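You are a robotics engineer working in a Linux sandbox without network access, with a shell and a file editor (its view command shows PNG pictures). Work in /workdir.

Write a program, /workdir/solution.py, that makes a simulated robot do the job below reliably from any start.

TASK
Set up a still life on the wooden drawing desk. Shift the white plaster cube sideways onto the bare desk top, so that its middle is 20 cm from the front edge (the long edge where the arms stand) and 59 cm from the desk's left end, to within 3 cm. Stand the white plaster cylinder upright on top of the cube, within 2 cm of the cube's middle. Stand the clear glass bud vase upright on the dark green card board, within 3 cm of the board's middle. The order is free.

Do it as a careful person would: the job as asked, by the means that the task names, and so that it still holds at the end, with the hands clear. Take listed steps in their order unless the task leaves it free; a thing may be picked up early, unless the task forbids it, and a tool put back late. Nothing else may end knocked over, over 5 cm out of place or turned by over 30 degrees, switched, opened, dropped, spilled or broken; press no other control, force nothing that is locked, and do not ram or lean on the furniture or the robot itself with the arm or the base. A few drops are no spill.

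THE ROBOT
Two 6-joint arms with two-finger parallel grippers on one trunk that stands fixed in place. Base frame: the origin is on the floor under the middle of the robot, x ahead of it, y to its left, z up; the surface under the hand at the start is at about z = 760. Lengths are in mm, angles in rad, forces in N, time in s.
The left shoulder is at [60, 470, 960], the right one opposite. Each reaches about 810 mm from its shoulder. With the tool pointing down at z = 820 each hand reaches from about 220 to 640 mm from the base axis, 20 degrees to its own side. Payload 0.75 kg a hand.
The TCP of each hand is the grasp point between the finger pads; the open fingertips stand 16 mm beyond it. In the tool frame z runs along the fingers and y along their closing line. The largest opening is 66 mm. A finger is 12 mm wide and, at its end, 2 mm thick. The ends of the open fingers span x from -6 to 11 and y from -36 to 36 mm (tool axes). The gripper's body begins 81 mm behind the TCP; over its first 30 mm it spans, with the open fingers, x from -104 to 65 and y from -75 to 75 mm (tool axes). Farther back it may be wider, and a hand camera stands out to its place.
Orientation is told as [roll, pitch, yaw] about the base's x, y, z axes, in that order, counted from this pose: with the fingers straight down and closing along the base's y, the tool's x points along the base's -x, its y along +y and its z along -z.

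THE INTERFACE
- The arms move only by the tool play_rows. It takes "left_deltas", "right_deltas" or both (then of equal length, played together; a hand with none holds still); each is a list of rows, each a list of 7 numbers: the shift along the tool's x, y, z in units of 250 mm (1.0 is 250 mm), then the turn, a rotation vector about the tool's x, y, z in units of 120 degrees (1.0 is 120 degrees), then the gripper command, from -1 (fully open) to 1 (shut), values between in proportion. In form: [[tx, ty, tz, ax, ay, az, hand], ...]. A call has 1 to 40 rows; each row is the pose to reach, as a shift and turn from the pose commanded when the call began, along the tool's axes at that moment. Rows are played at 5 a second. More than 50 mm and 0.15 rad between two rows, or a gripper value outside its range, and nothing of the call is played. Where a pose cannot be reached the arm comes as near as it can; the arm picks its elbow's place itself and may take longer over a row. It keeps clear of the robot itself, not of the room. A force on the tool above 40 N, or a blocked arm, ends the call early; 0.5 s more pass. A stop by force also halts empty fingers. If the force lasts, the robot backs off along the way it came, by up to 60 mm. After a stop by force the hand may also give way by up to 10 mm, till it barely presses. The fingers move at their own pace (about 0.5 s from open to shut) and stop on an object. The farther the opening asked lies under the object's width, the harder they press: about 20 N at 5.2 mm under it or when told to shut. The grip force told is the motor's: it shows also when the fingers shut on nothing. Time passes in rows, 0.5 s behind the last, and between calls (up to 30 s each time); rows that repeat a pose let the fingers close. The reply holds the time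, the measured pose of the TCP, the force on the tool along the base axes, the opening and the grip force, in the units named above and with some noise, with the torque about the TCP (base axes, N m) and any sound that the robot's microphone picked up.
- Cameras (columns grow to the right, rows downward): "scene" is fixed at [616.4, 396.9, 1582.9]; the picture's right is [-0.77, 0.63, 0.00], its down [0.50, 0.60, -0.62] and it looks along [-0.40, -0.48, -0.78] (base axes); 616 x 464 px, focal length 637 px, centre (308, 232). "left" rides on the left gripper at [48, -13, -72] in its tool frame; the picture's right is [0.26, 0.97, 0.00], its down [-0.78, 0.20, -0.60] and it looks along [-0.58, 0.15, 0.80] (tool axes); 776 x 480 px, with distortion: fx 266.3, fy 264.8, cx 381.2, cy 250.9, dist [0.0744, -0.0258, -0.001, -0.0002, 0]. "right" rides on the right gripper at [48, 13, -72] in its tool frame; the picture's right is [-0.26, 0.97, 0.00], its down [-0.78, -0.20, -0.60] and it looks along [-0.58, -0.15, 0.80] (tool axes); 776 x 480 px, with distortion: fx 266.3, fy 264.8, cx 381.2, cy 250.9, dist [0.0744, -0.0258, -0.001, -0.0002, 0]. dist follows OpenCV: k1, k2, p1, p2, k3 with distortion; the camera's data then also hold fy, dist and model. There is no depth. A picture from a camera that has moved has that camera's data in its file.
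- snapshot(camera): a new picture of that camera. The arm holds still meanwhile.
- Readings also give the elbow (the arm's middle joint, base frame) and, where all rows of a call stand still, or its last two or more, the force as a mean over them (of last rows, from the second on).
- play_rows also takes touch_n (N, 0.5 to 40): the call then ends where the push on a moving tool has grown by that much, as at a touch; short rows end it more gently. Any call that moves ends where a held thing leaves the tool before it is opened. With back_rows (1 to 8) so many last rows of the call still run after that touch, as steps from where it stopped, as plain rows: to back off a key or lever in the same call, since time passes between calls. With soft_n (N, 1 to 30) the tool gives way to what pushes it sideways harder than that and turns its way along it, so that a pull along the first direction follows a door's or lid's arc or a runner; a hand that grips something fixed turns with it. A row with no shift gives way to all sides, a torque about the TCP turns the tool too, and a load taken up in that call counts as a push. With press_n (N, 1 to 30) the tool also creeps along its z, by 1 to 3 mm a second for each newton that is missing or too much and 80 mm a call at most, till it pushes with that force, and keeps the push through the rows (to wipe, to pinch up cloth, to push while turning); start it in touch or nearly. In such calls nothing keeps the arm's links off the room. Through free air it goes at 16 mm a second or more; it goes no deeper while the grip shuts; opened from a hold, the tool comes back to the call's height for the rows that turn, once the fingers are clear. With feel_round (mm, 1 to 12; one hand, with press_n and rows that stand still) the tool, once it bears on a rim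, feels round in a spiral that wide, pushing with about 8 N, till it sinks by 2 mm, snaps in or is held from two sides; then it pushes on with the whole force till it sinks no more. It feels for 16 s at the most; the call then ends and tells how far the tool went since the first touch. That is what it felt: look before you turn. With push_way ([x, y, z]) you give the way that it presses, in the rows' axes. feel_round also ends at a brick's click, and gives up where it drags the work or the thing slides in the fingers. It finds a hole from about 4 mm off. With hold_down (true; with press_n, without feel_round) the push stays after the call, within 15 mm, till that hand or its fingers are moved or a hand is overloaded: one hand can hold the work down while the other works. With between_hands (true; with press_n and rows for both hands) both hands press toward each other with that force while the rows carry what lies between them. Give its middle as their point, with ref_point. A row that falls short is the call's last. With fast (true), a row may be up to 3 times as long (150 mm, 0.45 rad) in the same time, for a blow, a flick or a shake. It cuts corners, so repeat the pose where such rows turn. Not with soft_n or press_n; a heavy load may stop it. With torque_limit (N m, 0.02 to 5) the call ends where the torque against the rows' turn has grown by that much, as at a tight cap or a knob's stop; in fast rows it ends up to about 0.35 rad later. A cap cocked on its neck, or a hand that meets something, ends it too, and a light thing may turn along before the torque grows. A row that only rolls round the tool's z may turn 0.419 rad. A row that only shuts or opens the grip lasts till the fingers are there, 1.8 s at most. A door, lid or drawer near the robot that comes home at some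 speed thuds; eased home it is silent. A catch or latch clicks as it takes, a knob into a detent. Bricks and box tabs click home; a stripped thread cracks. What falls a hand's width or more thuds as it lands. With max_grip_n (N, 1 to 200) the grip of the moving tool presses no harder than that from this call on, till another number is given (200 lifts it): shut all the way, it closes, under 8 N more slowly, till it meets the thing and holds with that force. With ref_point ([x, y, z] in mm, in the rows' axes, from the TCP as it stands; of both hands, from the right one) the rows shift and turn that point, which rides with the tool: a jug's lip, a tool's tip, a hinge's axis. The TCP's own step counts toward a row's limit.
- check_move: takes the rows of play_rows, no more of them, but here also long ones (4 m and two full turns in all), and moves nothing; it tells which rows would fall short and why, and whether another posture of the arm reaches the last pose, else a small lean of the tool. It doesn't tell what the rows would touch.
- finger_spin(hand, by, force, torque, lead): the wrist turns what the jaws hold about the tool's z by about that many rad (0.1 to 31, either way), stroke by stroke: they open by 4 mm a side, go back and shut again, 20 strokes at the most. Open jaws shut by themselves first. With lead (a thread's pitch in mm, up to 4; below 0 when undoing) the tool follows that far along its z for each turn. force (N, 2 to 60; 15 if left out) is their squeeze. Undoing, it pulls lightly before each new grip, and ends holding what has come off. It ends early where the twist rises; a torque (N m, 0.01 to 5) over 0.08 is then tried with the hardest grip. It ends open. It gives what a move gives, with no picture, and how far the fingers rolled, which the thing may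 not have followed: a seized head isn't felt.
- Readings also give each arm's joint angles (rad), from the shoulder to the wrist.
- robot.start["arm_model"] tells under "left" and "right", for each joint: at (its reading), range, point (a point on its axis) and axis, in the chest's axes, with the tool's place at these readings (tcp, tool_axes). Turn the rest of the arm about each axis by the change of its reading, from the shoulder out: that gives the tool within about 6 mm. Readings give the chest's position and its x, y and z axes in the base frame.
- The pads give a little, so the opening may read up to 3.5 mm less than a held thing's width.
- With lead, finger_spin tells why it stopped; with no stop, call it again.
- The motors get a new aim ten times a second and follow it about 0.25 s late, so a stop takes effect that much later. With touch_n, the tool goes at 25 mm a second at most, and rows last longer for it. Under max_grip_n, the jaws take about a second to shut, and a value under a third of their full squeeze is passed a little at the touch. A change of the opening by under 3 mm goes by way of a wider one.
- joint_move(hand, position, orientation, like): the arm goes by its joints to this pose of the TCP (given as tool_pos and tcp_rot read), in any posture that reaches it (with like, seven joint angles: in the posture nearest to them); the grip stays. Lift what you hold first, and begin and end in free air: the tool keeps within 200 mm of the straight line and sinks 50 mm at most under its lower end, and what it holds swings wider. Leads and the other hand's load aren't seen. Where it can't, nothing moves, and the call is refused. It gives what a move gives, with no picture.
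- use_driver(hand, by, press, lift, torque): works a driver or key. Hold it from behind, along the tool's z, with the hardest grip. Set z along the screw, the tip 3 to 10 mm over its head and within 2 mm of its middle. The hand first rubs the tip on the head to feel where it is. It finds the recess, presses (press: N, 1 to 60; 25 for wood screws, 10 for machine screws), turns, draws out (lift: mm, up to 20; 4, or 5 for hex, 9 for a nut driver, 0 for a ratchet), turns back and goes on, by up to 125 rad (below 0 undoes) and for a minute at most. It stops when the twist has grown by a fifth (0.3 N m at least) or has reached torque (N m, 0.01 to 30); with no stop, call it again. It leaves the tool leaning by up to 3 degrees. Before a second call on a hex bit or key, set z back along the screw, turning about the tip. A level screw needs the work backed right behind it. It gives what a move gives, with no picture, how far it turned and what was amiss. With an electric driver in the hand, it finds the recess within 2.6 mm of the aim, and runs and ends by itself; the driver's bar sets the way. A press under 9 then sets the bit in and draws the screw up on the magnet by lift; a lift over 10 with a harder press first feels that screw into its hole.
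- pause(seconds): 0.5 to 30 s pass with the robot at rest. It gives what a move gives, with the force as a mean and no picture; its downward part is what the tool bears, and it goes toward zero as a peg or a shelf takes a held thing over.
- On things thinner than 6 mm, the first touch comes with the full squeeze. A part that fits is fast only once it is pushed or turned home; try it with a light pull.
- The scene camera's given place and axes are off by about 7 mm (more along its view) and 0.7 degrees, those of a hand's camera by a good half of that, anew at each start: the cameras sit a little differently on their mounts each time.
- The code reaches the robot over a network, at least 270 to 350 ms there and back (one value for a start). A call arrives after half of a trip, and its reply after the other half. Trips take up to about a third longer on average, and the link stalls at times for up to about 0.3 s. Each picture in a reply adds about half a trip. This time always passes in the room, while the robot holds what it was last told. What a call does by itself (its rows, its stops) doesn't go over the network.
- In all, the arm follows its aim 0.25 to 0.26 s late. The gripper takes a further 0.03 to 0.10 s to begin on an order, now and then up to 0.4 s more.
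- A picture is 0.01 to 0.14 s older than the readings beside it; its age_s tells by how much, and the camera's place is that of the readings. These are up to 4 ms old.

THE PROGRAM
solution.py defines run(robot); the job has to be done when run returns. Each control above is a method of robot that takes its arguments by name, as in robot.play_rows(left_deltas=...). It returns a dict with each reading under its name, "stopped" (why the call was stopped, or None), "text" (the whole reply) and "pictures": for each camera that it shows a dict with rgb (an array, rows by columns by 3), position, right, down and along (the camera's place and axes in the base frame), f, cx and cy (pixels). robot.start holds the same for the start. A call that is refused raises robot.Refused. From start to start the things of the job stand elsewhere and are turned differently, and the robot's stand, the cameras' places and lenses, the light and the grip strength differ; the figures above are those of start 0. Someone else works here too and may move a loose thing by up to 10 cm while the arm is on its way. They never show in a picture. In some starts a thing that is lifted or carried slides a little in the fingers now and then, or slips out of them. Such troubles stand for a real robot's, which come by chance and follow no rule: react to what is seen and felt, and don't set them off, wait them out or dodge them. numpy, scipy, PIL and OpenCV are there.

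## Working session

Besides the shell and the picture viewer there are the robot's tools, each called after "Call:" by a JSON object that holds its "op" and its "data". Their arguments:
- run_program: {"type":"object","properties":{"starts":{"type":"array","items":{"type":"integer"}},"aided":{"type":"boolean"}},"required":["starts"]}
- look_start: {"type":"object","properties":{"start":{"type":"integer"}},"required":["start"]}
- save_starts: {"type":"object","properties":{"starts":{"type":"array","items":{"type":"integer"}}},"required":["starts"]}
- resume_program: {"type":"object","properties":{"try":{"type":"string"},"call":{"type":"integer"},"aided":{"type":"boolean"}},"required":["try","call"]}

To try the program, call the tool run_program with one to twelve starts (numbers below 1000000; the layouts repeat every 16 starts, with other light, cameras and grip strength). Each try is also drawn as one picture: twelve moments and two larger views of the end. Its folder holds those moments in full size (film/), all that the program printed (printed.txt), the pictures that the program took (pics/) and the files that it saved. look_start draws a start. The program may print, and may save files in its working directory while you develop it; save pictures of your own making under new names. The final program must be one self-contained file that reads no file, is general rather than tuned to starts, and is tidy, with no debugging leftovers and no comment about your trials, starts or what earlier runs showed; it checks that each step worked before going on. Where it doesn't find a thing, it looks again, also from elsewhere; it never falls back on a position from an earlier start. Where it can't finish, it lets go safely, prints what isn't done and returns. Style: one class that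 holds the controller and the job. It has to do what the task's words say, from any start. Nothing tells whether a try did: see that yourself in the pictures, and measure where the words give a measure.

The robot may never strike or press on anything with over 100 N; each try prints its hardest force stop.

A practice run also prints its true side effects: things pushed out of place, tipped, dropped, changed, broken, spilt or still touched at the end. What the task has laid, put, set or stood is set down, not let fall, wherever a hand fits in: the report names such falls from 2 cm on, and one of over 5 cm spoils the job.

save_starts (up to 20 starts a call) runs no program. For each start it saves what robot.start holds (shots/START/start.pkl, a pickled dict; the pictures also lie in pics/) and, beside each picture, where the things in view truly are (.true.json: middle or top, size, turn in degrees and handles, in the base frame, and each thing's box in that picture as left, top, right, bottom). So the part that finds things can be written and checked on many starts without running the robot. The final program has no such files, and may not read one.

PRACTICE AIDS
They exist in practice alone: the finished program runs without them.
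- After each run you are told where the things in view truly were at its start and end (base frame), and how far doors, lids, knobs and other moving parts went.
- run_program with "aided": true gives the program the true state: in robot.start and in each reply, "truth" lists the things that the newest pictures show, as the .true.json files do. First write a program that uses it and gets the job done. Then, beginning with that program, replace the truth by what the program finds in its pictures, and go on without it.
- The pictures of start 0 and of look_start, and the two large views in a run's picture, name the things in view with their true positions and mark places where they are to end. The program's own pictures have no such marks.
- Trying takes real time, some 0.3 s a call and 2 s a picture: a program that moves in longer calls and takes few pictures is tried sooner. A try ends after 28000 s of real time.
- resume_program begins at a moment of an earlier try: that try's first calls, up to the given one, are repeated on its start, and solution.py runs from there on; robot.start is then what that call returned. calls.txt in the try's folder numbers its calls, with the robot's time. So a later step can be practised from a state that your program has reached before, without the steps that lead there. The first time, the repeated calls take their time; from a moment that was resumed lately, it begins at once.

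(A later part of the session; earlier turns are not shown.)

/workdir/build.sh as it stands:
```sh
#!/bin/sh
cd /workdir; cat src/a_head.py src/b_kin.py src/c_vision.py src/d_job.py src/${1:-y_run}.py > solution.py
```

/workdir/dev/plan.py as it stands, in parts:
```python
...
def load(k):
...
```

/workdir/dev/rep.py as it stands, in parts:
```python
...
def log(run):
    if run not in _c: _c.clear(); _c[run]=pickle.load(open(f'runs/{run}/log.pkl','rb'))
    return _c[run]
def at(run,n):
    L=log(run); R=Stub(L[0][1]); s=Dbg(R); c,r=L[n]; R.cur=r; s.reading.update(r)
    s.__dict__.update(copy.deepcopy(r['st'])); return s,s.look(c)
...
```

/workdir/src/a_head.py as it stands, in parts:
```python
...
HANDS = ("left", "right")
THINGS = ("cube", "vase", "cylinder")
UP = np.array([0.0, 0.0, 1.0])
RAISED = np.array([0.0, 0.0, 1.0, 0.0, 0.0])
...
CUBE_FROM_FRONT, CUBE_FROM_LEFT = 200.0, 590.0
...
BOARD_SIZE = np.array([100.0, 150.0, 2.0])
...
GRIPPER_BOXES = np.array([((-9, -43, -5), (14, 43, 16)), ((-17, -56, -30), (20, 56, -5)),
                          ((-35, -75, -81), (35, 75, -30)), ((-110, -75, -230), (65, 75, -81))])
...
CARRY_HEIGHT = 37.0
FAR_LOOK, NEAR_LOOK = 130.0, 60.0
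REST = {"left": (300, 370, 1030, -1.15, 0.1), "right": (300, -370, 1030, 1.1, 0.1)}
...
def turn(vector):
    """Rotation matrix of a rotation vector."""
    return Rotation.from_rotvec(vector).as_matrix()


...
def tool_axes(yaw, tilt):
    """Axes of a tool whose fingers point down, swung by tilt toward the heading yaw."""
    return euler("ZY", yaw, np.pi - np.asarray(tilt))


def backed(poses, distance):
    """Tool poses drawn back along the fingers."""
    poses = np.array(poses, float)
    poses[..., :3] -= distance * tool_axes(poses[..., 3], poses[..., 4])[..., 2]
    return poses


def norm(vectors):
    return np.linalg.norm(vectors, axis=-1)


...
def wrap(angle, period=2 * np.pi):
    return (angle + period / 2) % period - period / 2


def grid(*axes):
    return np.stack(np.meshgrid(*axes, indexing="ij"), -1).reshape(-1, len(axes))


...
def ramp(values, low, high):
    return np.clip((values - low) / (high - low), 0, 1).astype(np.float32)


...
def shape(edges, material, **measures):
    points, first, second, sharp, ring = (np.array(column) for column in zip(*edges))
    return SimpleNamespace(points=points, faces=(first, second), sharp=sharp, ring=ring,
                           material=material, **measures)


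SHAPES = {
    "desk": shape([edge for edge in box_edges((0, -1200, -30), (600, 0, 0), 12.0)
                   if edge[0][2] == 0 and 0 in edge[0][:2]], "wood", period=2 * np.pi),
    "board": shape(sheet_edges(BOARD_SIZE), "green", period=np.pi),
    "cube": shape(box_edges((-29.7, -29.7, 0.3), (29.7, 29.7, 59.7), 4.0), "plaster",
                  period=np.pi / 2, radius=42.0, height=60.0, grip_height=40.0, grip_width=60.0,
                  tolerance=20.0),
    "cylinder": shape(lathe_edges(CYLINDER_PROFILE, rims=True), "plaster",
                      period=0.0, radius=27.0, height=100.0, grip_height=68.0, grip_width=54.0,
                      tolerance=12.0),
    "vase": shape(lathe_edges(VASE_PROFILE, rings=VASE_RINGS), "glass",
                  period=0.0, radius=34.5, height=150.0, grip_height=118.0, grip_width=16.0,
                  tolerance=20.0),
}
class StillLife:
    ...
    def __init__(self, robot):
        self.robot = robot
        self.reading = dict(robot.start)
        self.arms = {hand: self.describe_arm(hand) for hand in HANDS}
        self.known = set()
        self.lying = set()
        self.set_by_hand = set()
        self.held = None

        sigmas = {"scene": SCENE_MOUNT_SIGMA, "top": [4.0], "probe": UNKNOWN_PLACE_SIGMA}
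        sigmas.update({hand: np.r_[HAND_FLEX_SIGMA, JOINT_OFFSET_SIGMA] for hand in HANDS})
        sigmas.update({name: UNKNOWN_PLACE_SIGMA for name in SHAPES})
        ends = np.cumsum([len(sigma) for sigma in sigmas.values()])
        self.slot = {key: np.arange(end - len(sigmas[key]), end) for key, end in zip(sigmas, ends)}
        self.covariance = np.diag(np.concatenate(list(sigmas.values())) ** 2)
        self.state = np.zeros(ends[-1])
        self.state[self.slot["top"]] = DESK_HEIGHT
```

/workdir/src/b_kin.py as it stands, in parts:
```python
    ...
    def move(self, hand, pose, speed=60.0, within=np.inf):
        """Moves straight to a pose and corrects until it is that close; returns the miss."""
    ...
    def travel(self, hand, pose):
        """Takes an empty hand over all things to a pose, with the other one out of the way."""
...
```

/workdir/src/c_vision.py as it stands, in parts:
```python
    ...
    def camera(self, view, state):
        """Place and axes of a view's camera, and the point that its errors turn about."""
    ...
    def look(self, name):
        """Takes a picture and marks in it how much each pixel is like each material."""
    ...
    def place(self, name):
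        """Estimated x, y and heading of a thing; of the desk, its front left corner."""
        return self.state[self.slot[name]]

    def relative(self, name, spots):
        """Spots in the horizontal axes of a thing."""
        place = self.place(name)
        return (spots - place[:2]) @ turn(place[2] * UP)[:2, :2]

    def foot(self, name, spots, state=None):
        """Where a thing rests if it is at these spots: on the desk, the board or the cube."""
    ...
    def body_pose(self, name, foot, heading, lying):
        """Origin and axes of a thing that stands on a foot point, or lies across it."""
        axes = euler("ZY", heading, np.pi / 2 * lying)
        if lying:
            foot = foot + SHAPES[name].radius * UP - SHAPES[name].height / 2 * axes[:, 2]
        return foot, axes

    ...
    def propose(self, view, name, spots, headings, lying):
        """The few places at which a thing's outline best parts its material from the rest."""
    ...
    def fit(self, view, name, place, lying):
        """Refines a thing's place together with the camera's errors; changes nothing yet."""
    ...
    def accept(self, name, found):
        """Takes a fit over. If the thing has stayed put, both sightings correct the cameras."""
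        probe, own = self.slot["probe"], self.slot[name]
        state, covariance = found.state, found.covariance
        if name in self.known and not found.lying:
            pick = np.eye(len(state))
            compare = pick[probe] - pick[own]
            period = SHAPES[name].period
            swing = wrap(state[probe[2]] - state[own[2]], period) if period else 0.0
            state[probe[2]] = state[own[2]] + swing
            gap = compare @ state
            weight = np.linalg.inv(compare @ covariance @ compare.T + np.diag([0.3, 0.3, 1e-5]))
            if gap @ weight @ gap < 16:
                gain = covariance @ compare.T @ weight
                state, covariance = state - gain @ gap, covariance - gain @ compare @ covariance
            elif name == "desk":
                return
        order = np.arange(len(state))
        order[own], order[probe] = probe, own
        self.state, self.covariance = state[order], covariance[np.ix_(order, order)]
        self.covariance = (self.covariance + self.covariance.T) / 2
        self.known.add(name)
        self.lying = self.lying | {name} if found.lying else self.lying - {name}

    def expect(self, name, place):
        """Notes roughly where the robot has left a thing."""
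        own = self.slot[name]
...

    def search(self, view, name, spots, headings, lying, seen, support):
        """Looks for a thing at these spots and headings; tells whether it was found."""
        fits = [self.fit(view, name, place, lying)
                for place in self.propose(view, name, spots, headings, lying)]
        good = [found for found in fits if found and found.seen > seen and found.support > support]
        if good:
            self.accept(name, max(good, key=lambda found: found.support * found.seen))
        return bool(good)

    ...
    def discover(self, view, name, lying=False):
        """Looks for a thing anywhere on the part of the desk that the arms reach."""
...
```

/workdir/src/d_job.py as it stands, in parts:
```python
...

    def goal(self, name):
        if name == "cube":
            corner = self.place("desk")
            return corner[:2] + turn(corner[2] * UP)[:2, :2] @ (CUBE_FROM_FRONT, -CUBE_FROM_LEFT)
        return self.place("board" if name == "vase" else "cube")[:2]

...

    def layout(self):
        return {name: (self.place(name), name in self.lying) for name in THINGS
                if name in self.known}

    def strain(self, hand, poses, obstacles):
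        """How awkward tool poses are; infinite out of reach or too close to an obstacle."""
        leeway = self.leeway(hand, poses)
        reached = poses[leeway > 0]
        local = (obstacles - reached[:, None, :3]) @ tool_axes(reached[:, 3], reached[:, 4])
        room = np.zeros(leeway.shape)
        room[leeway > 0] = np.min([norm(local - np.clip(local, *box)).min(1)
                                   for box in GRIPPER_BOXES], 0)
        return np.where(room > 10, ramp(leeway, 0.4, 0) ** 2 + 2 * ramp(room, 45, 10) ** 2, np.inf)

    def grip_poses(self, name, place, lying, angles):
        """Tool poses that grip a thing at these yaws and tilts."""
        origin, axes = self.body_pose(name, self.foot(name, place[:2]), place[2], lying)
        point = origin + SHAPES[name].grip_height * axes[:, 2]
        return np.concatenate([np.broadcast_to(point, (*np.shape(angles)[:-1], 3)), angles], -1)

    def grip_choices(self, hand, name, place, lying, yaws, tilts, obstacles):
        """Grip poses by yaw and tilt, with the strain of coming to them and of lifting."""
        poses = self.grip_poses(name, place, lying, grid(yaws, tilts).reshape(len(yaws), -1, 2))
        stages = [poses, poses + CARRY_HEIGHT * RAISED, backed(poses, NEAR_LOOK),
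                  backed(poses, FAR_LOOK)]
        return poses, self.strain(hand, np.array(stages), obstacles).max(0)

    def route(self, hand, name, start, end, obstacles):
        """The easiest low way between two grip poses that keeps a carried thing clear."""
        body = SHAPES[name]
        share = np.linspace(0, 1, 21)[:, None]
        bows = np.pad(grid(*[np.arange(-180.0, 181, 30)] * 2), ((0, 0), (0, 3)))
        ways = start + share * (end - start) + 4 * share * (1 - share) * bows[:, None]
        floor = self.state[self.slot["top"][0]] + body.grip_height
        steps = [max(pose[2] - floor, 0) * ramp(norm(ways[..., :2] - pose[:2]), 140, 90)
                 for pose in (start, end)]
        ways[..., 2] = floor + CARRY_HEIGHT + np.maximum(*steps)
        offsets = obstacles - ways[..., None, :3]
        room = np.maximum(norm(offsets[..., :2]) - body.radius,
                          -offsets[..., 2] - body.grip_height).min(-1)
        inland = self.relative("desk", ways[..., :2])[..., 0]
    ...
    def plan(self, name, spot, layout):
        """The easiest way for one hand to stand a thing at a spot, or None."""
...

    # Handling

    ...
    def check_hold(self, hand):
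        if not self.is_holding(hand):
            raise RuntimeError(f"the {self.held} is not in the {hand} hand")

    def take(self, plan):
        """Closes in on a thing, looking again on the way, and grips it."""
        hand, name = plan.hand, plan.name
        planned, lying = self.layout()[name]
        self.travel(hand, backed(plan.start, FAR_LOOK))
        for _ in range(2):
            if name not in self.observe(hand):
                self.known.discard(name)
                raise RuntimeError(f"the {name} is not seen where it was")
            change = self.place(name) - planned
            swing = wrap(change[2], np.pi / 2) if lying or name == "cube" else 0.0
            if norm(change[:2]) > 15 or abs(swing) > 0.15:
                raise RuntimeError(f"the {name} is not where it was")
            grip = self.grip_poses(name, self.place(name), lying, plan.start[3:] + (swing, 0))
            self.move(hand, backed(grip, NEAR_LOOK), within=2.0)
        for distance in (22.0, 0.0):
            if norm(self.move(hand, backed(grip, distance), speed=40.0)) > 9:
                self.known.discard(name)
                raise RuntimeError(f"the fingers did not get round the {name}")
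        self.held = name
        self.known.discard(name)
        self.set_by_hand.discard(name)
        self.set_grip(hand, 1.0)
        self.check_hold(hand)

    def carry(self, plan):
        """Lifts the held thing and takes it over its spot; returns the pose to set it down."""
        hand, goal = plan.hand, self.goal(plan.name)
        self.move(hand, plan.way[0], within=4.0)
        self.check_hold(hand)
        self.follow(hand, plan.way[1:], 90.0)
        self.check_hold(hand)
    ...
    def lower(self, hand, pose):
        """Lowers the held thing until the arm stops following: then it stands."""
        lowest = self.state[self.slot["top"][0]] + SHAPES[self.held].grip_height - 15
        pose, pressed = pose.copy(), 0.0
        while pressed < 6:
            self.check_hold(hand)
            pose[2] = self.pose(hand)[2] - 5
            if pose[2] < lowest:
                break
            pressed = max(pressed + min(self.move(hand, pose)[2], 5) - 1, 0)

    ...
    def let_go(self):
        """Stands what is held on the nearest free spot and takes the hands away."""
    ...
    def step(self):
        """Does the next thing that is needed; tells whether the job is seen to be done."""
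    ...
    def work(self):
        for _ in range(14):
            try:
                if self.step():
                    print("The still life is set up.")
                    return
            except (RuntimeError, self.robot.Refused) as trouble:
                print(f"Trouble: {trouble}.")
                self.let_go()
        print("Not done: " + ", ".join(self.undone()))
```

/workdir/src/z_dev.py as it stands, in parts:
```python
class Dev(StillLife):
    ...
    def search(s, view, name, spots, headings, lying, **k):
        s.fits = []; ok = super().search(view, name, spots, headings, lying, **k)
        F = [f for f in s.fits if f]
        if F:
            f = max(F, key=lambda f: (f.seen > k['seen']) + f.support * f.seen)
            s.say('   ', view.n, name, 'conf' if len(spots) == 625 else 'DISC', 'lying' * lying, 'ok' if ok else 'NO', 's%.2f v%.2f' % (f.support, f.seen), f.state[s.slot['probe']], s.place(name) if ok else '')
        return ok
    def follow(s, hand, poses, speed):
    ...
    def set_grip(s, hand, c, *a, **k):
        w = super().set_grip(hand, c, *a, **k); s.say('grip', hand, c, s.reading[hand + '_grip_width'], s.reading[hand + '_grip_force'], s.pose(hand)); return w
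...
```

View /workdir/view/rep.png

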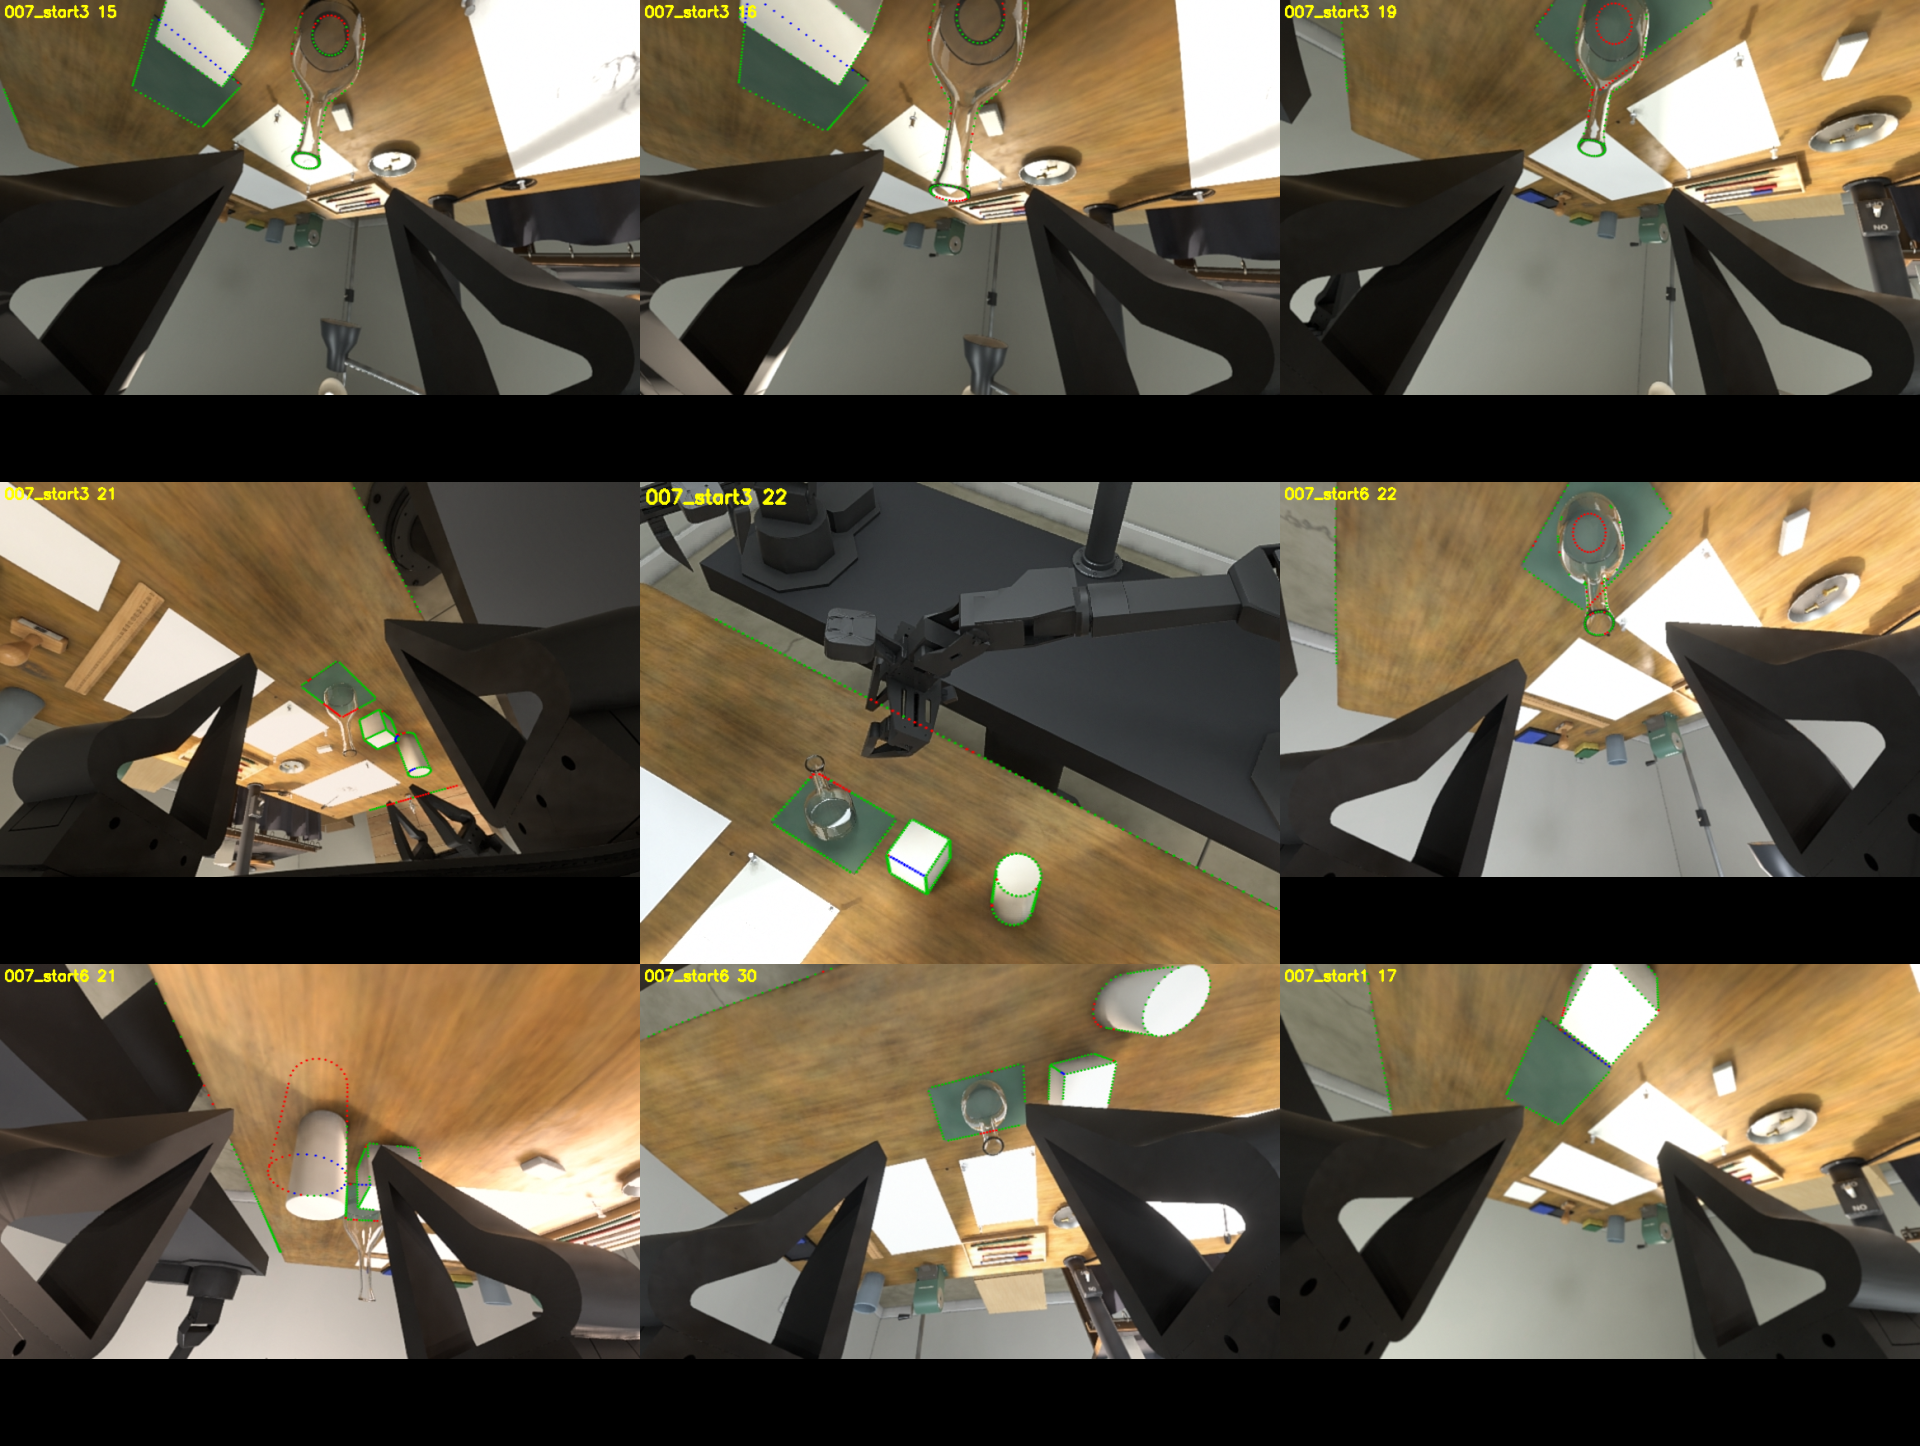

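```bash
cd /workdir && cat > dev/fric.py <<'E'
import sys,re,glob,numpy as np
np.set_printoptions(suppress=True,linewidth=200,precision=1)
D={}
for f in sorted(sum((glob.glob(f'runs/{a}*/dev.txt') for a in sys.argv[1:]),[])):
    L=open(f).read().split('\n')
    for i,l in enumerate(L):
        if '#' not in l: continue
        tag=l.split()[1]
        if tag=='lower' and any(' grip ' in x for x in L[i:i+4]): continue
        if tag=='carry' and ' grip ' in L[i-1]: tag='lift'
        D.setdefault(tag,[]).append([eval(x) for x in re.findall(r'\[[^\]]*\]',l.split('#')[1])])
for t,d in D.items():
    d=np.array(d); print(t,len(d))
    for j in range(6):
        o=f'  j{j}'
        for a,b in((1,1),(-1,-1),(-1,1),(1,-1)):
            m=(d[:,0,j]==a)&(d[:,1,j]==b); e=d[m,2,j]
            o+=f' | {a:+d}{b:+d} n{m.sum():3d} '+('%5.1f ±%4.1f'%(e.mean(),e.std()) if m.sum() else ' '*11)
        if t in('take','lower') or j in(1,2): print(o)
E
python3 dev/fric.py 007
```

```text
travel 644
  j1 | +1+1 n136   6.6 ± 6.2 | -1-1 n132 -17.0 ± 4.4 | -1+1 n193  20.9 ±10.2 | +1-1 n167  -2.3 ± 7.7
  j2 | +1+1 n136   5.1 ± 7.6 | -1-1 n122  -9.1 ±11.4 | -1+1 n189   2.8 ± 6.0 | +1-1 n181 -11.7 ±11.3
take 120
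  j0 | +1+1 n 24  -0.0 ± 2.0 | -1-1 n 46   0.2 ± 2.0 | -1+1 n 26   1.6 ± 2.3 | +1-1 n 24  -1.3 ± 1.5
  j1 | +1+1 n 79   0.8 ± 2.8 | -1-1 n  7  -1.1 ± 0.9 | -1+1 n 16  -0.8 ± 4.0 | +1-1 n 18   0.3 ± 4.6
  j2 | +1+1 n 23  -0.7 ± 3.6 | -1-1 n 30  -0.8 ± 7.1 | -1+1 n 25   2.5 ± 3.9 | +1-1 n 42  -4.1 ± 4.6
  j3 | +1+1 n 32  -0.9 ± 5.2 | -1-1 n 54   1.5 ± 4.8 | -1+1 n 17   4.0 ± 4.8 | +1-1 n 17  -5.4 ± 5.0
  j4 | +1+1 n  2   0.9 ± 1.8 | -1-1 n 81   0.6 ± 5.2 | -1+1 n 17   1.1 ± 4.6 | +1-1 n 20   0.3 ± 6.2
  j5 | +1+1 n 44  -1.2 ± 5.0 | -1-1 n 37   0.0 ± 5.4 | -1+1 n 18   4.8 ± 4.6 | +1-1 n 21  -2.9 ± 5.4
lift 23
  j1 | +1+1 n  0             | -1-1 n  0             | -1+1 n  0             | +1-1 n 23   8.8 ± 5.5
  j2 | +1+1 n  0             | -1-1 n 18   6.5 ± 4.7 | -1+1 n  3   5.1 ± 0.9 | +1-1 n  2   1.4 ± 1.8
carry 46
  j1 | +1+1 n  1  17.3 ± 0.0 | -1-1 n 26   0.2 ± 3.8 | -1+1 n 18  -1.0 ± 8.2 | +1-1 n  0            
  j2 | +1+1 n  1   7.4 ± 0.0 | -1-1 n 35  -1.9 ± 7.3 | -1+1 n  5   8.0 ±10.1 | +1-1 n  4  -5.3 ± 2.2
lower 127
  j0 | +1+1 n 36   0.6 ± 0.8 | -1-1 n 27  -0.9 ± 1.1 | -1+1 n 32   1.2 ± 1.6 | +1-1 n 32  -1.2 ± 1.5
  j1 | +1+1 n112   0.4 ± 2.7 | -1-1 n  1   0.7 ± 0.0 | -1+1 n  9  -3.2 ± 5.7 | +1-1 n  5   4.9 ± 7.1
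  j2 | +1+1 n 75  -0.1 ± 6.5 | -1-1 n  9  -1.9 ± 4.0 | -1+1 n 27   1.6 ± 6.7 | +1-1 n 16  -6.4 ± 6.7
  j3 | +1+1 n 37   1.2 ± 6.8 | -1-1 n 25  -0.4 ± 3.3 | -1+1 n 31   3.8 ± 4.3 | +1-1 n 34  -4.8 ± 3.9
  j4 | +1+1 n  5  -0.8 ± 4.0 | -1-1 n102   0.6 ± 5.8 | -1+1 n  2  -4.2 ± 4.4 | +1-1 n 18   2.3 ± 7.3
  j5 | +1+1 n 29   0.4 ± 3.8 | -1-1 n 51  -0.8 ± 6.1 | -1+1 n 24   2.7 ± 4.3 | +1-1 n 23  -2.3 ± 5.0
release 26
  j1 | +1+1 n  0             | -1-1 n  5   4.8 ± 6.3 | -1+1 n  0             | +1-1 n 20   3.7 ± 5.9
  j2 | +1+1 n 17  -0.0 ± 6.6 | -1-1 n  1   2.3 ± 0.0 | -1+1 n  2   5.8 ± 5.8 | +1-1 n  5   1.1 ± 8.8
transfer 22
  j1 | +1+1 n  0             | -1-1 n 22  -2.1 ± 3.4 | -1+1 n  0             | +1-1 n  0            
  j2 | +1+1 n 10   2.3 ± 4.5 | -1-1 n  5   0.5 ± 5.2 | -1+1 n  0             | +1-1 n  7  -2.7 ± 4.0
```

```bash
cd /workdir && sed -i 's/^VASE_RINGS = .*/VASE_RINGS = [(11.1, 149.3, 1.2)]/' src/a_head.py && cat > dev/vase.py <<'E'
import sys; sys.path.insert(0,'dev')
from rep import *
T=[];Fa=[]
for run,goal in (('007_start3',(434,-114.5)),('007_start6',(427,-105.5)),('007_start4',None),('007_start7',None),('007_start9',None),('006_start0',None)):
    L=log(run)
    for n in range(5,min(len(L),31)):
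        s,v=at(run,n)
        if s.held=='vase': continue
        ref=s.place('vase')[:2].copy() if 'vase' in s.known or n>8 else None
        if 'vase' not in s.known and goal and n>8: ref=np.array(goal)
        if ref is None: continue
        s.known.discard('vase'); s.fits=[]; s.discover(v,'vase'); eye=s.camera(v,s.state)[0]
        best=None
        for f in s.fits:
            p=f.state[s.slot['probe']][:2]; e=norm(p-ref); r=(round(f.support,2),round(f.seen,2),round(e,1),round(norm(np.r_[p,830]-eye)),run[4:],n)
            r=tuple(x.item() if hasattr(x,'item') else x for x in r)
            if f.seen<.4: continue
            if e<12: best=max(best or r,r)
            else: Fa.append(r)
        if best: T.append(best)
T.sort(); Fa.sort(reverse=True)
print(len(T),np.percentile([t[0] for t in T],[5,10,25,50,75]),np.percentile([t[2] for t in T],[50,90,100])); print(T[:14]); print(len(Fa),Fa[:12])
E
time python3 dev/vase.py
```

```text
78 [0.8  0.84 0.86 0.91 0.95] [1.3  3.83 7.6 ]
[(0.76, 1.0, 1.2, 413, 'start4', 7), (0.78, 0.96, 0.5, 174, 'start6', 16), (0.79, 0.91, 0.3, 169, 'start4', 17), (0.79, 0.94, 1.0, 491, 'start3', 12), (0.8, 1.0, 2.0, 473, 'start4', 13), (0.82, 0.97, 7.4, 778, 'start3', 13), (0.83, 1.0, 0.7, 244, 'start6', 24), (0.84, 1.0, 1.0, 873, 'start3', 22), (0.84, 1.0, 4.0, 249, 'start0', 25), (0.84, 1.0, 5.5, 440, 'start0', 17), (0.85, 1.0, 1.8, 451, 'start4', 23), (0.85, 1.0, 3.3, 773, 'start9', 13), (0.86, 0.9, 7.1, 449, 'start7', 12), (0.86, 1.0, 0.5, 178, 'start0', 24)]
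328 [(0.95, 0.92, 12.5, 239, 'start6', 19), (0.9, 1.0, 16.9, 820, 'start0', 13), (0.78, 1.0, 366.8, 1052, 'start7', 23), (0.72, 1.0, 29.2, 312, 'start7', 7), (0.69, 0.78, 16.9, 597, 'start4', 27), (0.66, 1.0, 332.5, 486, 'start9', 9), (0.65, 1.0, 236.8, 869, 'start7', 23), (0.64, 1.0, 13.6, 352, 'start9', 7), (0.62, 1.0, 333.2, 503, 'start4', 10), (0.62, 1.0, 211.1, 901, 'start9', 13), (0.62, 1.0, 60.2, 322, 'start9', 7), (0.62, 0.56, 312.5, 479, 'start7', 7)]
real	0m56.170s
user	1m17.926s
sys	0m8.320s
```

```bash
cd /workdir && grep -E "cube|cylinder" runs/007_start8/dev.txt | head -8; cat > dev/disc.py <<'E'
import sys; sys.path.insert(0,'dev')
from rep import *
import glob
R=[]
for run in [os.path.basename(p) for a in sys.argv[1:] for p in sorted(glob.glob(f'runs/{a}*'))]:
    k=int(run.split('start')[1])%16
    import plan; T=plan.load(k)[1]
    for n in range(3,10):
        s,v=at(run,n)
        for name in ('board','cube','cylinder','vase'):
            s.known={'desk'}&s.known; s.fits=[]; s.accept=lambda *a,**k:None; s.discover(v,name); best=None
            for f in s.fits:
                p=f.state[s.slot['probe']][:2]; e=norm(p-T[name][:2]); ed=f.edge
                inner=(~ed.rim)&ed.clear&(ed.ring==0)
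                r=(name,float(e),float(f.support),float(f.seen),float(f.agrees[inner].mean()) if inner.any() else -1,float(ed.clear[ed.rim].mean()),run,n)
                if e<25:
                    if best is None or r[2]*r[3]>best[2]*best[3]: best=r
                else: R.append(r)
            if best: R.append(best)
pickle.dump(R,open('/tmp/disc.pkl','wb'))
for name in ('board','cube','cylinder','vase'):
    t=[r for r in R if r[0]==name and r[1]<25 and r[3]>.55]; f=sorted([r for r in R if r[0]==name and r[1]>=25 and r[3]>.5],key=lambda r:-r[2])
    print(name,len(t),'support',np.percentile([r[2] for r in t],[5,25,50,75]),'s*v',np.percentile([r[2]*r[3] for r in t],[5,25,50,75]),'inner',np.percentile([r[4] for r in t],[5,25,50,75]))
    for r in f[:7]: print('    false e%.0f s%.2f v%.2f in%.2f clear%.2f %s %d'%r[1:])
E
time python3 dev/disc.py 006 007
```

```text
16     5 cube DISC  ok s0.79 v0.83 [427.02  61.4    0.3 ] [427.02  61.4    0.3 ]
16     5 cylinder DISC  ok s0.86 v1.00 [410.88 120.     0.  ] [410.88 120.     0.  ]
29     6 cylinder conf  ok s0.96 v0.72 [412.34 119.47   0.  ] [410.97 119.94   0.  ]
29     6 cube DISC  NO s0.00 v0.40 [410.56 109.97   1.08] 
38     7 cube conf  NO s0.09 v0.77 [409.39  94.36   0.02] 
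38     7 cylinder conf  ok s0.98 v1.00 [412.2  119.72   0.  ] [411.95 119.62   0.  ]
38     7 cube DISC  NO s0.02 v0.56 [440.84 143.89   0.78] 
46     8 cylinder conf  ok s0.97 v1.00 [411.38 120.46   0.  ] [411.92 120.18   0.  ]
board 29 support [0.59 0.65 0.71 0.83] s*v [0.38 0.5  0.6  0.78] inner [-1. -1. -1. -1.]
    false e41 s0.71 v0.51 in-1.00 clear0.51 006_start2 5
    false e43 s0.71 v0.51 in-1.00 clear0.51 006_start2 5
    false e41 s0.71 v0.51 in-1.00 clear0.51 006_start2 5
    false e30 s0.69 v0.55 in-1.00 clear0.55 007_start6 5
    false e44 s0.61 v0.60 in-1.00 clear0.60 007_start4 8
    false e36 s0.58 v0.52 in-1.00 clear0.52 007_start7 8
    false e27 s0.58 v0.70 in-1.00 clear0.70 006_start2 7
cube 28 support [0.93 0.99 1.   1.  ] s*v [0.58 0.8  0.95 1.  ] inner [0.68 0.91 0.95 1.  ]
    false e129 s0.93 v0.51 in0.00 clear1.00 007_start7 9
    false e125 s0.88 v0.51 in0.00 clear1.00 006_start0 9
    false e121 s0.84 v0.51 in0.00 clear1.00 006_start2 9
    false e368 s0.84 v0.51 in0.14 clear1.00 007_start9 8
    false e329 s0.83 v0.70 in0.60 clear0.93 007_start3 9
    false e363 s0.83 v0.63 in0.57 clear1.00 007_start9 7
    false e217 s0.83 v0.56 in0.36 clear0.73 006_start2 3
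cylinder 40 support [0.86 0.89 0.92 0.97] s*v [0.58 0.75 0.89 0.94] inner [0.52 0.8  0.92 0.93]
    false e33 s0.94 v1.00 in0.80 clear1.00 007_start5 9
    false e245 s0.72 v0.67 in0.31 clear1.00 006_start2 9
    false e320 s0.71 v0.81 in0.38 clear1.00 007_start7 9
    false e257 s0.69 v0.66 in0.31 clear1.00 007_start3 9
    false e321 s0.67 v0.72 in0.29 clear1.00 007_start9 9
    false e360 s0.67 v0.52 in0.11 clear0.55 007_start1 4
    false e261 s0.67 v0.70 in0.47 clear1.00 007_start1 9
vase 37 support [0.78 0.88 0.91 0.96] s*v [0.74 0.84 0.9  0.95] inner [-1. -1. -1. -1.]
    false e80 s0.76 v1.00 in-1.00 clear1.00 007_start5 7
    false e44 s0.72 v1.00 in-1.00 clear1.00 007_start7 7
    false e27 s0.68 v0.59 in-1.00 clear0.60 007_start8 8
    false e335 s0.66 v1.00 in-1.00 clear1.00 007_start9 9
    false e74 s0.66 v1.00 in-1.00 clear1.00 007_start5 6
    false e31 s0.65 v1.00 in-1.00 clear1.00 006_start2 6
    false e168 s0.65 v1.00 in-1.00 clear1.00 007_start8 6
real	5m10.205s
user	8m52.002s
sys	0m25.375s
```

```bash
cd /workdir && python3 - <<'E'
p='src/a_head.py'; s=open(p).read()
s=s.replace('''"wood", period=2 * np.pi),''','''"wood", period=2 * np.pi, sure=0.7),''')
s=s.replace('''"green", period=np.pi),''','''"green", period=np.pi, sure=0.8),''')
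s=s.replace('''grip_width=60.0,
                  tolerance=20.0)''','''grip_width=60.0,
                  tolerance=20.0, sure=0.9)''').replace('tolerance=12.0)','tolerance=12.0, sure=0.82)').replace('''grip_width=16.0,
                  tolerance=20.0)''','''grip_width=18.0,
                  tolerance=20.0, sure=0.82)''')
open(p,'w').write(s)

p='src/c_vision.py'; s=open(p).read()
s=s.replace('''        """Takes a fit over. If the thing has stayed put, both sightings correct the cameras."""''','''        """Takes a fit over. If the thing has stayed put, both sightings correct the cameras.

        Only a sure fit is believed where it puts a thing somewhere new.
        """''')
s=s.replace('''        if name in self.known and not found.lying:
''','''        believed = found.support > SHAPES[name].sure and found.seen > (0.4 if name == "desk" else 0.62)
        if name in self.known and found.lying == (name in self.lying):
''')
s=s.replace('''            period = SHAPES[name].period
            swing =''','''            period = 2 * np.pi if found.lying else SHAPES[name].period
            swing =''')
s=s.replace('''            elif name == "desk":
                return
''','''                believed = True
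            else:
                believed = name != "desk" and (believed or norm(gap[:2]) < 6)
        if not believed:
            return False
''')
s=s.replace('''else self.lying - {name}

''','''else self.lying - {name}
        return True

''')
s=s[:s.index('    def search')]+'''    def search(self, view, name, spots, headings, lying):
        """Looks for a thing at these spots and headings; tells whether it was found."""
        fits = [self.fit(view, name, place, lying)
                for place in self.propose(view, name, spots, headings, lying)]
        least = 0.1 if name == "desk" else 0.4
        good = [found for found in fits if found and found.seen > least and found.support > 0.68]
        return bool(good) and self.accept(name, max(good, key=lambda fit: fit.support * fit.seen))

    def confirm(self, view, name):
        """Looks for a thing close to where it is believed to be."""
        if name not in self.known:
            return False
        place, lying = self.place(name), name in self.lying
        spots = place[:2] + grid(*[np.arange(-30, 31, 2.5)] * 2)
        swings = np.radians([0, -4, 4, -9, 9] if SHAPES[name].period or lying else [0])
        return self.search(view, name, spots, place[2] + swings, lying)

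    def discover(self, view, name, lying=False):
        """Looks for a thing anywhere on the part of the desk that the arms reach."""
        if name == "desk":
            eye = self.camera(view, self.state)[0]
            spots = eye[:2] + grid(np.arange(-260, -10, 6), np.arange(10, 400, 6))
            return self.search(view, name, spots, np.radians(np.arange(-15, 16, 3)), False)
        period = SHAPES[name].period
        if lying:
            period = np.pi if name == "cylinder" else 2 * np.pi
        pitch = 7 if period else 4
        spots = grid(np.arange(200, 700, pitch), np.arange(-400, 460, pitch))
        if name in self.known:
            spots = spots[norm(spots - self.place(name)[:2]) < 130]
        return self.search(view, name, spots, np.arange(0, max(period, 0.1), np.pi / 12), lying)

    def observe(self, *cameras):
        """Brings all places up to date from new pictures; returns what they showed."""
        views = [self.look(camera) for camera in cameras]
        shown = {name for view in views for name in SHAPES if self.confirm(view, name)}
        for name in ("cylinder", "cube", "vase", "board"):
            lost = name in self.touched - self.known - {"cube"}
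            attempts = product((False, True) if lost else (False,), views)
            if name not in shown | {self.held} and any(
                    self.discover(view, name, lying) for lying, view in attempts):
                shown.add(name)
        return shown

'''
open(p,'w').write(s)

p='src/a_head.py'; s=open(p).read()
s=s.replace("        self.set_by_hand = set()\n","        self.touched = set()\n        self.set_by_hand = set()\n")
open(p,'w').write(s)

p='src/d_job.py'; s=open(p).read()
a=s.index('    def layout'); b=s.index('    # Handling')
s=s[:a]+'''    def layout(self):
        return {name: (self.place(name), name in self.lying) for name in THINGS
                if name in self.known}

    def strain(self, hand, poses, obstacles):
        """How awkward tool poses are; infinite out of reach or too close to an obstacle."""
        leeway = self.leeway(hand, poses)
        reached = poses[leeway > 0]
        axes = tool_axes(reached[:, 3], reached[:, 4])
        local = (obstacles - reached[:, None, :3]) @ axes
        gaps = [norm(local - np.clip(local, *box)).min(1) for box in GRIPPER_BOXES]
        underside = reached[:, 2] + (axes[:, None, 2] * GRIPPER_BOXES[-1]).min(1).sum(1)
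        room = np.zeros(leeway.shape)
        room[leeway > 0] = np.min([*gaps, underside - self.desk_top() - 10], 0)
        return np.where(room > 8, ramp(leeway, 0.4, 0) ** 2 + 2 * ramp(room, 45, 8) ** 2, np.inf)

    def grip_poses(self, name, place, lying, angles):
        """Tool poses that grip a thing at these yaws and tilts."""
        origin, axes = self.body_pose(name, self.foot(name, place[:2]), place[2], lying)
        point = origin + SHAPES[name].grip_height * axes[:, 2]
        return np.concatenate([np.broadcast_to(point, (*np.shape(angles)[:-1], 3)), angles], -1)

    @staticmethod
    def lift_poses(name, grips, swing, count):
        """Tool poses that lift a thing; a lying one swings upright with its base kept low."""
        body, stages = SHAPES[name], []
        for share in np.linspace(0, 1, count + 1)[1:]:
            angle = share * swing
            rise = body.grip_height * abs(np.sin(angle)) - body.radius * (1 - np.cos(angle))
            stages.append(grips + (0, 0, rise + CARRY_HEIGHT * share ** 3, 0, angle))
        return stages

    def grip_choices(self, hand, name, place, yaws, tilts, swing, obstacles):
        """Grip poses by yaw and tilt, with the strain of coming to them and of lifting."""
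        angles = grid(yaws, tilts).reshape(len(yaws), -1, 2)
        poses = self.grip_poses(name, place, swing != 0, angles)
        stages = [backed(poses, distance) for distance in (0, NEAR_LOOK, FAR_LOOK)]
        stages += self.lift_poses(name, poses, swing, 6 if swing else 1)
        return poses, self.strain(hand, np.array(stages), obstacles).max(0)

    @staticmethod
    def grip_kinds(name, heading, lying):
        """Yaws and tilts at which a thing can be gripped, and the swing that sets it upright."""
        if not lying:
            yaws = wrap(heading + np.arange(4) * np.pi / 2) if name == "cube" else YAWS
            return [(yaws, np.radians(np.arange(5, 36, 5)), 0.0)]
        return [([wrap(heading + side * np.pi)], -sense * np.radians(np.arange(20, 61, 5)),
                 sense * np.pi / 2) for side, sense in product((0, 1), (1, -1))
                if name == "cylinder" or sense == 1 - 2 * side]

    def route(self, hand, name, start, end, obstacles):
        """The easiest low way between two lifted poses that keeps a carried thing clear."""
        body = SHAPES[name]
        share = np.linspace(0, 1, 21)[:, None]
        bows = np.pad(grid(*[np.arange(-180.0, 181, 30)] * 2), ((0, 0), (0, 3)))
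        ways = start + share * (end - start) + 4 * share * (1 - share) * bows[:, None]
        inland = self.relative("desk", ways[..., :2])[..., 0]
        level = self.desk_top() + body.grip_height + CARRY_HEIGHT
        steps = [(pose[2] - level) * ramp(norm(ways[..., :2] - pose[:2]), 125, 75)
                 for pose in (start, end)]
        ways[..., 2] = level + np.max([*steps, CLUTTER_HEIGHT * ramp(inland, 250, 285)], 0)
        offsets = obstacles - ways[..., None, :3]
        room = np.maximum(norm(offsets[..., :2]) - body.radius,
                          -offsets[..., 2] - body.grip_height).min(-1)
        strain = (self.strain(hand, ways, obstacles) + 3 * ramp(room, 45, 12) ** 2
                  + 2 * ramp(inland, 90, 40) + ramp(inland, 250, 320))
        for margin, least in ((room, 12), (inland, 45)):
            strain[margin < min(margin[0, 0] - 1, least)] = np.inf
        costs = 2 * strain.mean(1) + norm(np.diff(ways[..., :2], axis=1)).sum(1) / 300
        return ways[costs.argmin()], costs.min()

    def plan(self, name, spots, layout):
        """The easiest way for one hand to stand a thing at one of these spots, or None."""
        place, lying = layout[name]
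        obstacles = self.obstacles(name, layout)
        plans = []
        for hand, (yaws, tilts, swing) in product(HANDS, self.grip_kinds(name, place[2], lying)):
            starts, taking = self.grip_choices(hand, name, place, yaws, tilts, swing, obstacles)
            taking[np.abs(yaws) > YAWS[-1]] = np.inf
            taking += 4 * (tilts - (-swing / 2 if lying else 0.35)) ** 2
            for spot in spots if np.isfinite(taking).any() else ():
                ends, leaving = self.grip_choices(hand, name, np.r_[spot, 0], np.union1d(yaws, YAWS),
                                                  tilts + swing, 0.0, obstacles)
                twist = np.abs(starts[:, None, :, 3] - ends[..., 3])
                costs = taking[:, None] + leaving + (1.5 if name == "cube" else 0.2) * twist
                if np.isfinite(costs.min()):
                    first, last, tilt = np.unravel_index(costs.argmin(), costs.shape)
                    start, end = starts[first, tilt], ends[last, tilt]
                    lift = self.lift_poses(name, start, swing, 10)
                    way, cost = self.route(hand, name, lift[-1], end + CARRY_HEIGHT * RAISED,
                                           obstacles)
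                    plans.append(SimpleNamespace(hand=hand, name=name, start=start, lift=lift,
                                                 way=way, end=end, cost=cost + costs.min()))
        return min((plan for plan in plans if np.isfinite(plan.cost)),
                   key=lambda plan: plan.cost, default=None)

    def free_spots(self, name, near):
        """Spots on the desk's front strip where a thing is in nobody's way, nearest first."""
        spots = self.on_desk(grid(np.arange(70, 250, 25), np.arange(-1000, -150, 25)))
        taken = self.obstacles(name, self.layout())[:, :2]
        free = norm(spots[:, None] - taken).min(1) > SHAPES[name].radius + 35
        free &= (np.abs(self.relative("board", spots)) > BOARD_SIZE[:2] / 2 + 45).any(1)
        free &= norm(spots - self.goal("cube")) > 110
        return sorted(spots[free], key=lambda spot: norm(spot - near))

    def wishes(self):
        """The things that could be moved next, each with the spots that it should go to."""
        undone = self.undone()
        stacked = self.foot("cylinder", self.place("cylinder")[:2])[2] > self.desk_top() + 30
        aside = sorted(self.lying) or ["cylinder"] * int(stacked and "cube" in undone)
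        if aside:
            return [(name, self.free_spots(name, self.place(name)[:2])[:24:4]) for name in aside]
        return [(name, [self.goal(name)]) for name in (["cube"] if "cube" in undone else undone)]

    def next_plan(self):
        """A move that is wished for or, failing that, a move that opens the way for one."""
        layout, wishes = self.layout(), self.wishes()
        for name, spots in wishes:
            direct = self.plan(name, spots, layout)
            if direct:
                return direct
        name, spots = wishes[0]
        undone, pairs = self.undone(), []
        choices = [(norm(spot - place[:2]) + 300 * (mover not in undone), mover, spot)
                   for mover, (place, _) in layout.items()
                   if mover != "cube" or "cylinder" in undone
                   for spot in self.free_spots(mover, place[:2])[:100]]
        for _, mover, spot in sorted(choices, key=lambda choice: choice[0]):
            later = self.plan(name, spots, {**layout, mover: (np.r_[spot, 0], False)})
            first = later and self.plan(mover, [spot], layout)
            if first:
                pairs.append((first.cost + later.cost, first))
            if len(pairs) == 10:
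                break
        if not pairs:
            raise RuntimeError(f"there is no safe way to move the {name}")
        return min(pairs, key=lambda pair: pair[0])[1]

'''+s[b:]
s=s.replace('''    def goal(self, name):
        if name == "cube":
            corner = self.place("desk")
            return corner[:2] + turn(corner[2] * UP)[:2, :2] @ (CUBE_FROM_FRONT, -CUBE_FROM_LEFT)
''','''    def desk_top(self):
        return self.state[self.slot["top"][0]]

    def on_desk(self, offsets):
        """Spots that lie this far behind and to the left of the desk's front left corner."""
        corner = self.place("desk")
        return corner[:2] + offsets @ turn(-corner[2] * UP)[:2, :2]

    def goal(self, name):
        if name == "cube":
            return self.on_desk(np.array([CUBE_FROM_FRONT, -CUBE_FROM_LEFT]))
''')
s=s.replace('self.state[self.slot["top"][0]] + SHAPES','self.desk_top() + SHAPES')
a=s.index('    def take'); b=s.index('        self.check_hold(hand)\n        self.follow(hand, plan.way[1:]')
s=s[:a]+'''    def take(self, plan):
        """Closes in on a thing, looking again on the way, and grips it."""
        hand, name, layout = plan.hand, plan.name, self.layout()
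        planned, lying = layout[name]
        self.travel(hand, backed(plan.start, FAR_LOOK))
        for _ in range(2):
            if name not in self.observe(hand):
                self.known.discard(name)
                raise RuntimeError(f"the {name} is not seen where it was")
            swing = wrap(self.place(name)[2] - planned[2], np.pi / 2) * (lying or name == "cube")
            if abs(swing) > 0.15 or any(norm(self.place(thing)[:2] - place[:2]) > 15
                                        for thing, (place, _) in layout.items()):
                raise RuntimeError("a thing is not where it was")
            grip = self.grip_poses(name, self.place(name), lying, plan.start[3:] + (swing, 0))
            self.move(hand, backed(grip, NEAR_LOOK), within=2.0 if name == "cube" else 3.0)
        self.touched.add(name)
        self.known.discard(name)
        self.set_by_hand.discard(name)
        for distance in (22.0, 0.0):
            if norm(self.move(hand, backed(grip, distance), speed=40.0)) > 9:
                raise RuntimeError(f"the fingers did not get round the {name}")
        self.held = name
        self.set_grip(hand, 1.0)
        self.check_hold(hand)

    def carry(self, plan):
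        """Lifts the held thing and takes it over its spot; returns the pose to set it down."""
        hand, goal = plan.hand, self.goal(plan.name)
        self.follow(hand, plan.lift, 60.0)
        self.move(hand, plan.way[0], within=5.0)
'''+s[b:]
s=s.replace('''        pose, pressed = pose.copy(), 0.0
        while pressed < 6:
''','''        due, pose, pressed = pose[2], pose.copy(), 0.0
        while pressed < (6 if pose[2] < due + 3 else 10):
''')
s=s.replace('''        if name not in self.observe(hand):
            self.known.discard(name)

''','''        if name not in self.observe(hand):
            self.known.discard(name)

''')
s=s.replace('''        for _ in range(14):
            try:
                if self.step():
                    print("The still life is set up.")
                    return
            except (RuntimeError, self.robot.Refused) as trouble:
                print(f"Trouble: {trouble}.")
                self.let_go()
''','''        troubles = []
        for _ in range(20):
            try:
                if self.step():
                    print("The still life is set up.")
                    return
            except (RuntimeError, self.robot.Refused) as trouble:
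                print(f"Trouble: {trouble}.")
                self.let_go()
                troubles.append(str(trouble))
                if troubles.count(str(trouble)) == 2 and str(trouble).startswith(("not found", "there is no")):
                    break
''')
open(p,'w').write(s)
p='src/a_head.py'; s=open(p).read()
s=s.replace("FAR_LOOK, NEAR","CLUTTER_HEIGHT = 22.0\nYAWS = np.linspace(-2.2, 2.2, 23)\nFAR_LOOK, NEAR")
open(p,'w').write(s)
p='src/z_dev.py'; s=open(p).read()
s=s.replace("(f.seen > k['seen'])","(f.seen > .4)")
open(p,'w').write(s)
E
cat > dev/ly.py <<'E'
import sys; sys.path.insert(0,'dev')
from plan import *
rng=np.random.default_rng(0)
for name in('cylinder','vase'):
  out=[]
  for i in range(40):
    s,T=load(1 if i%2 else 4); g=s.goal('cube'); s.expect('cube',np.r_[g,0]); s.set_by_hand.add('cube')
    o='vase' if name=='cylinder' else 'cylinder'; s.expect(o,np.r_[s.goal(o),0]); s.set_by_hand.add(o)
    while 1:
        p=g+[rng.uniform(-140,70),rng.uniform(0 if name=='cylinder' else -220,220)]
        if norm(p-g)>(105 if name=='cylinder' else 130): break
    h=rng.uniform(-np.pi,np.pi); s.expect(name,np.r_[p,h]); s.lying.add(name)
    t=time.time(); n,sp=s.wishes()[0]; P=s.plan(n,sp,s.layout())
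    out.append(f'{p[0]:.0f},{p[1]:.0f},{np.degrees(h):.0f}:'+(f'{P.hand[0]}{np.degrees(P.start[4]):.0f}/{P.cost:.1f}' if P else 'NONE'))
  print(name,' '.join(out))
E
python3 dev/plan.py | grep -c -E "FAIL"; python3 dev/ly.py
```

```text
0
cylinder 289,34,113:NONE 522,113,83:NONE 394,236,114:l-35/2.0 331,169,-168:l-30/1.6 461,149,-72:NONE 356,128,53:l45/0.6 489,246,67:l-30/0.8 467,131,-40:NONE 308,189,9:l45/0.6 395,87,140:NONE 362,226,-98:l-30/0.9 505,153,-94:NONE 375,205,-97:l45/1.3 341,69,-109:l50/1.9 299,158,-72:NONE 352,118,154:NONE 372,240,-0:l40/1.9 419,116,178:l50/1.7 479,131,93:NONE 434,96,103:NONE 367,192,76:l-30/0.8 483,184,168:NONE 283,220,173:l-30/2.2 534,176,116:NONE 448,233,-84:l45/1.2 484,115,-170:NONE 439,143,154:NONE 344,165,-156:l45/1.1 352,125,168:l45/1.8 381,175,-99:l45/0.9 306,93,31:l45/0.7 446,158,22:l45/1.2 341,121,115:NONE 462,191,-47:NONE 396,161,125:NONE 361,69,148:NONE 289,211,-30:NONE 478,188,-134:l-30/0.7 360,125,-4:l45/2.7 535,151,-69:NONE
vase 337,190,137:NONE 368,147,112:NONE 420,232,153:NONE 487,139,-91:NONE 310,105,77:l50/1.1 451,-155,9:NONE 390,-151,173:r45/0.6 450,-237,98:r20/1.8 347,-107,62:NONE 456,183,-154:l45/0.5 293,129,-148:l30/1.7 413,144,-10:NONE 472,-134,-154:NONE 345,142,48:l-30/0.5 384,-118,63:NONE 496,-199,28:NONE 321,166,-4:NONE 538,-160,167:NONE 418,212,-157:l40/0.3 398,197,101:l40/0.9 464,-152,75:NONE 496,112,-64:NONE 394,-140,-33:r-30/0.6 330,88,127:NONE 309,120,116:NONE 536,131,-27:NONE 486,239,1:NONE 488,162,-9:NONE 342,148,25:l-30/0.7 453,-186,156:r45/0.4 424,172,143:NONE 452,-222,76:NONE 399,173,12:l-25/1.3 501,199,-54:NONE 404,-134,81:NONE 389,-156,131:r45/0.2 469,-152,71:NONE 399,-163,63:NONE 478,-102,4:NONE 335,-168,138:r40/1.4
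```

```bash
cd /workdir && python3 -c "
import pickle;m=pickle.load(open('shots/0/start.pkl','rb'))['arm_model']['left'];print(m['range'],m['at'])"; ./build.sh z_dev
```

```text
[[-3.05433, 3.05433], [-1.81514, 1.22173], [0.0, 0.0], [0.03491, 3.10669], [-3.05433, 3.05433], [-1.8326, 2.19911], [-3.05433, 3.05433]] [1.05156, 0.2707, 0.0, 1.14022, 0.0, 1.74358, 1.04894]
```

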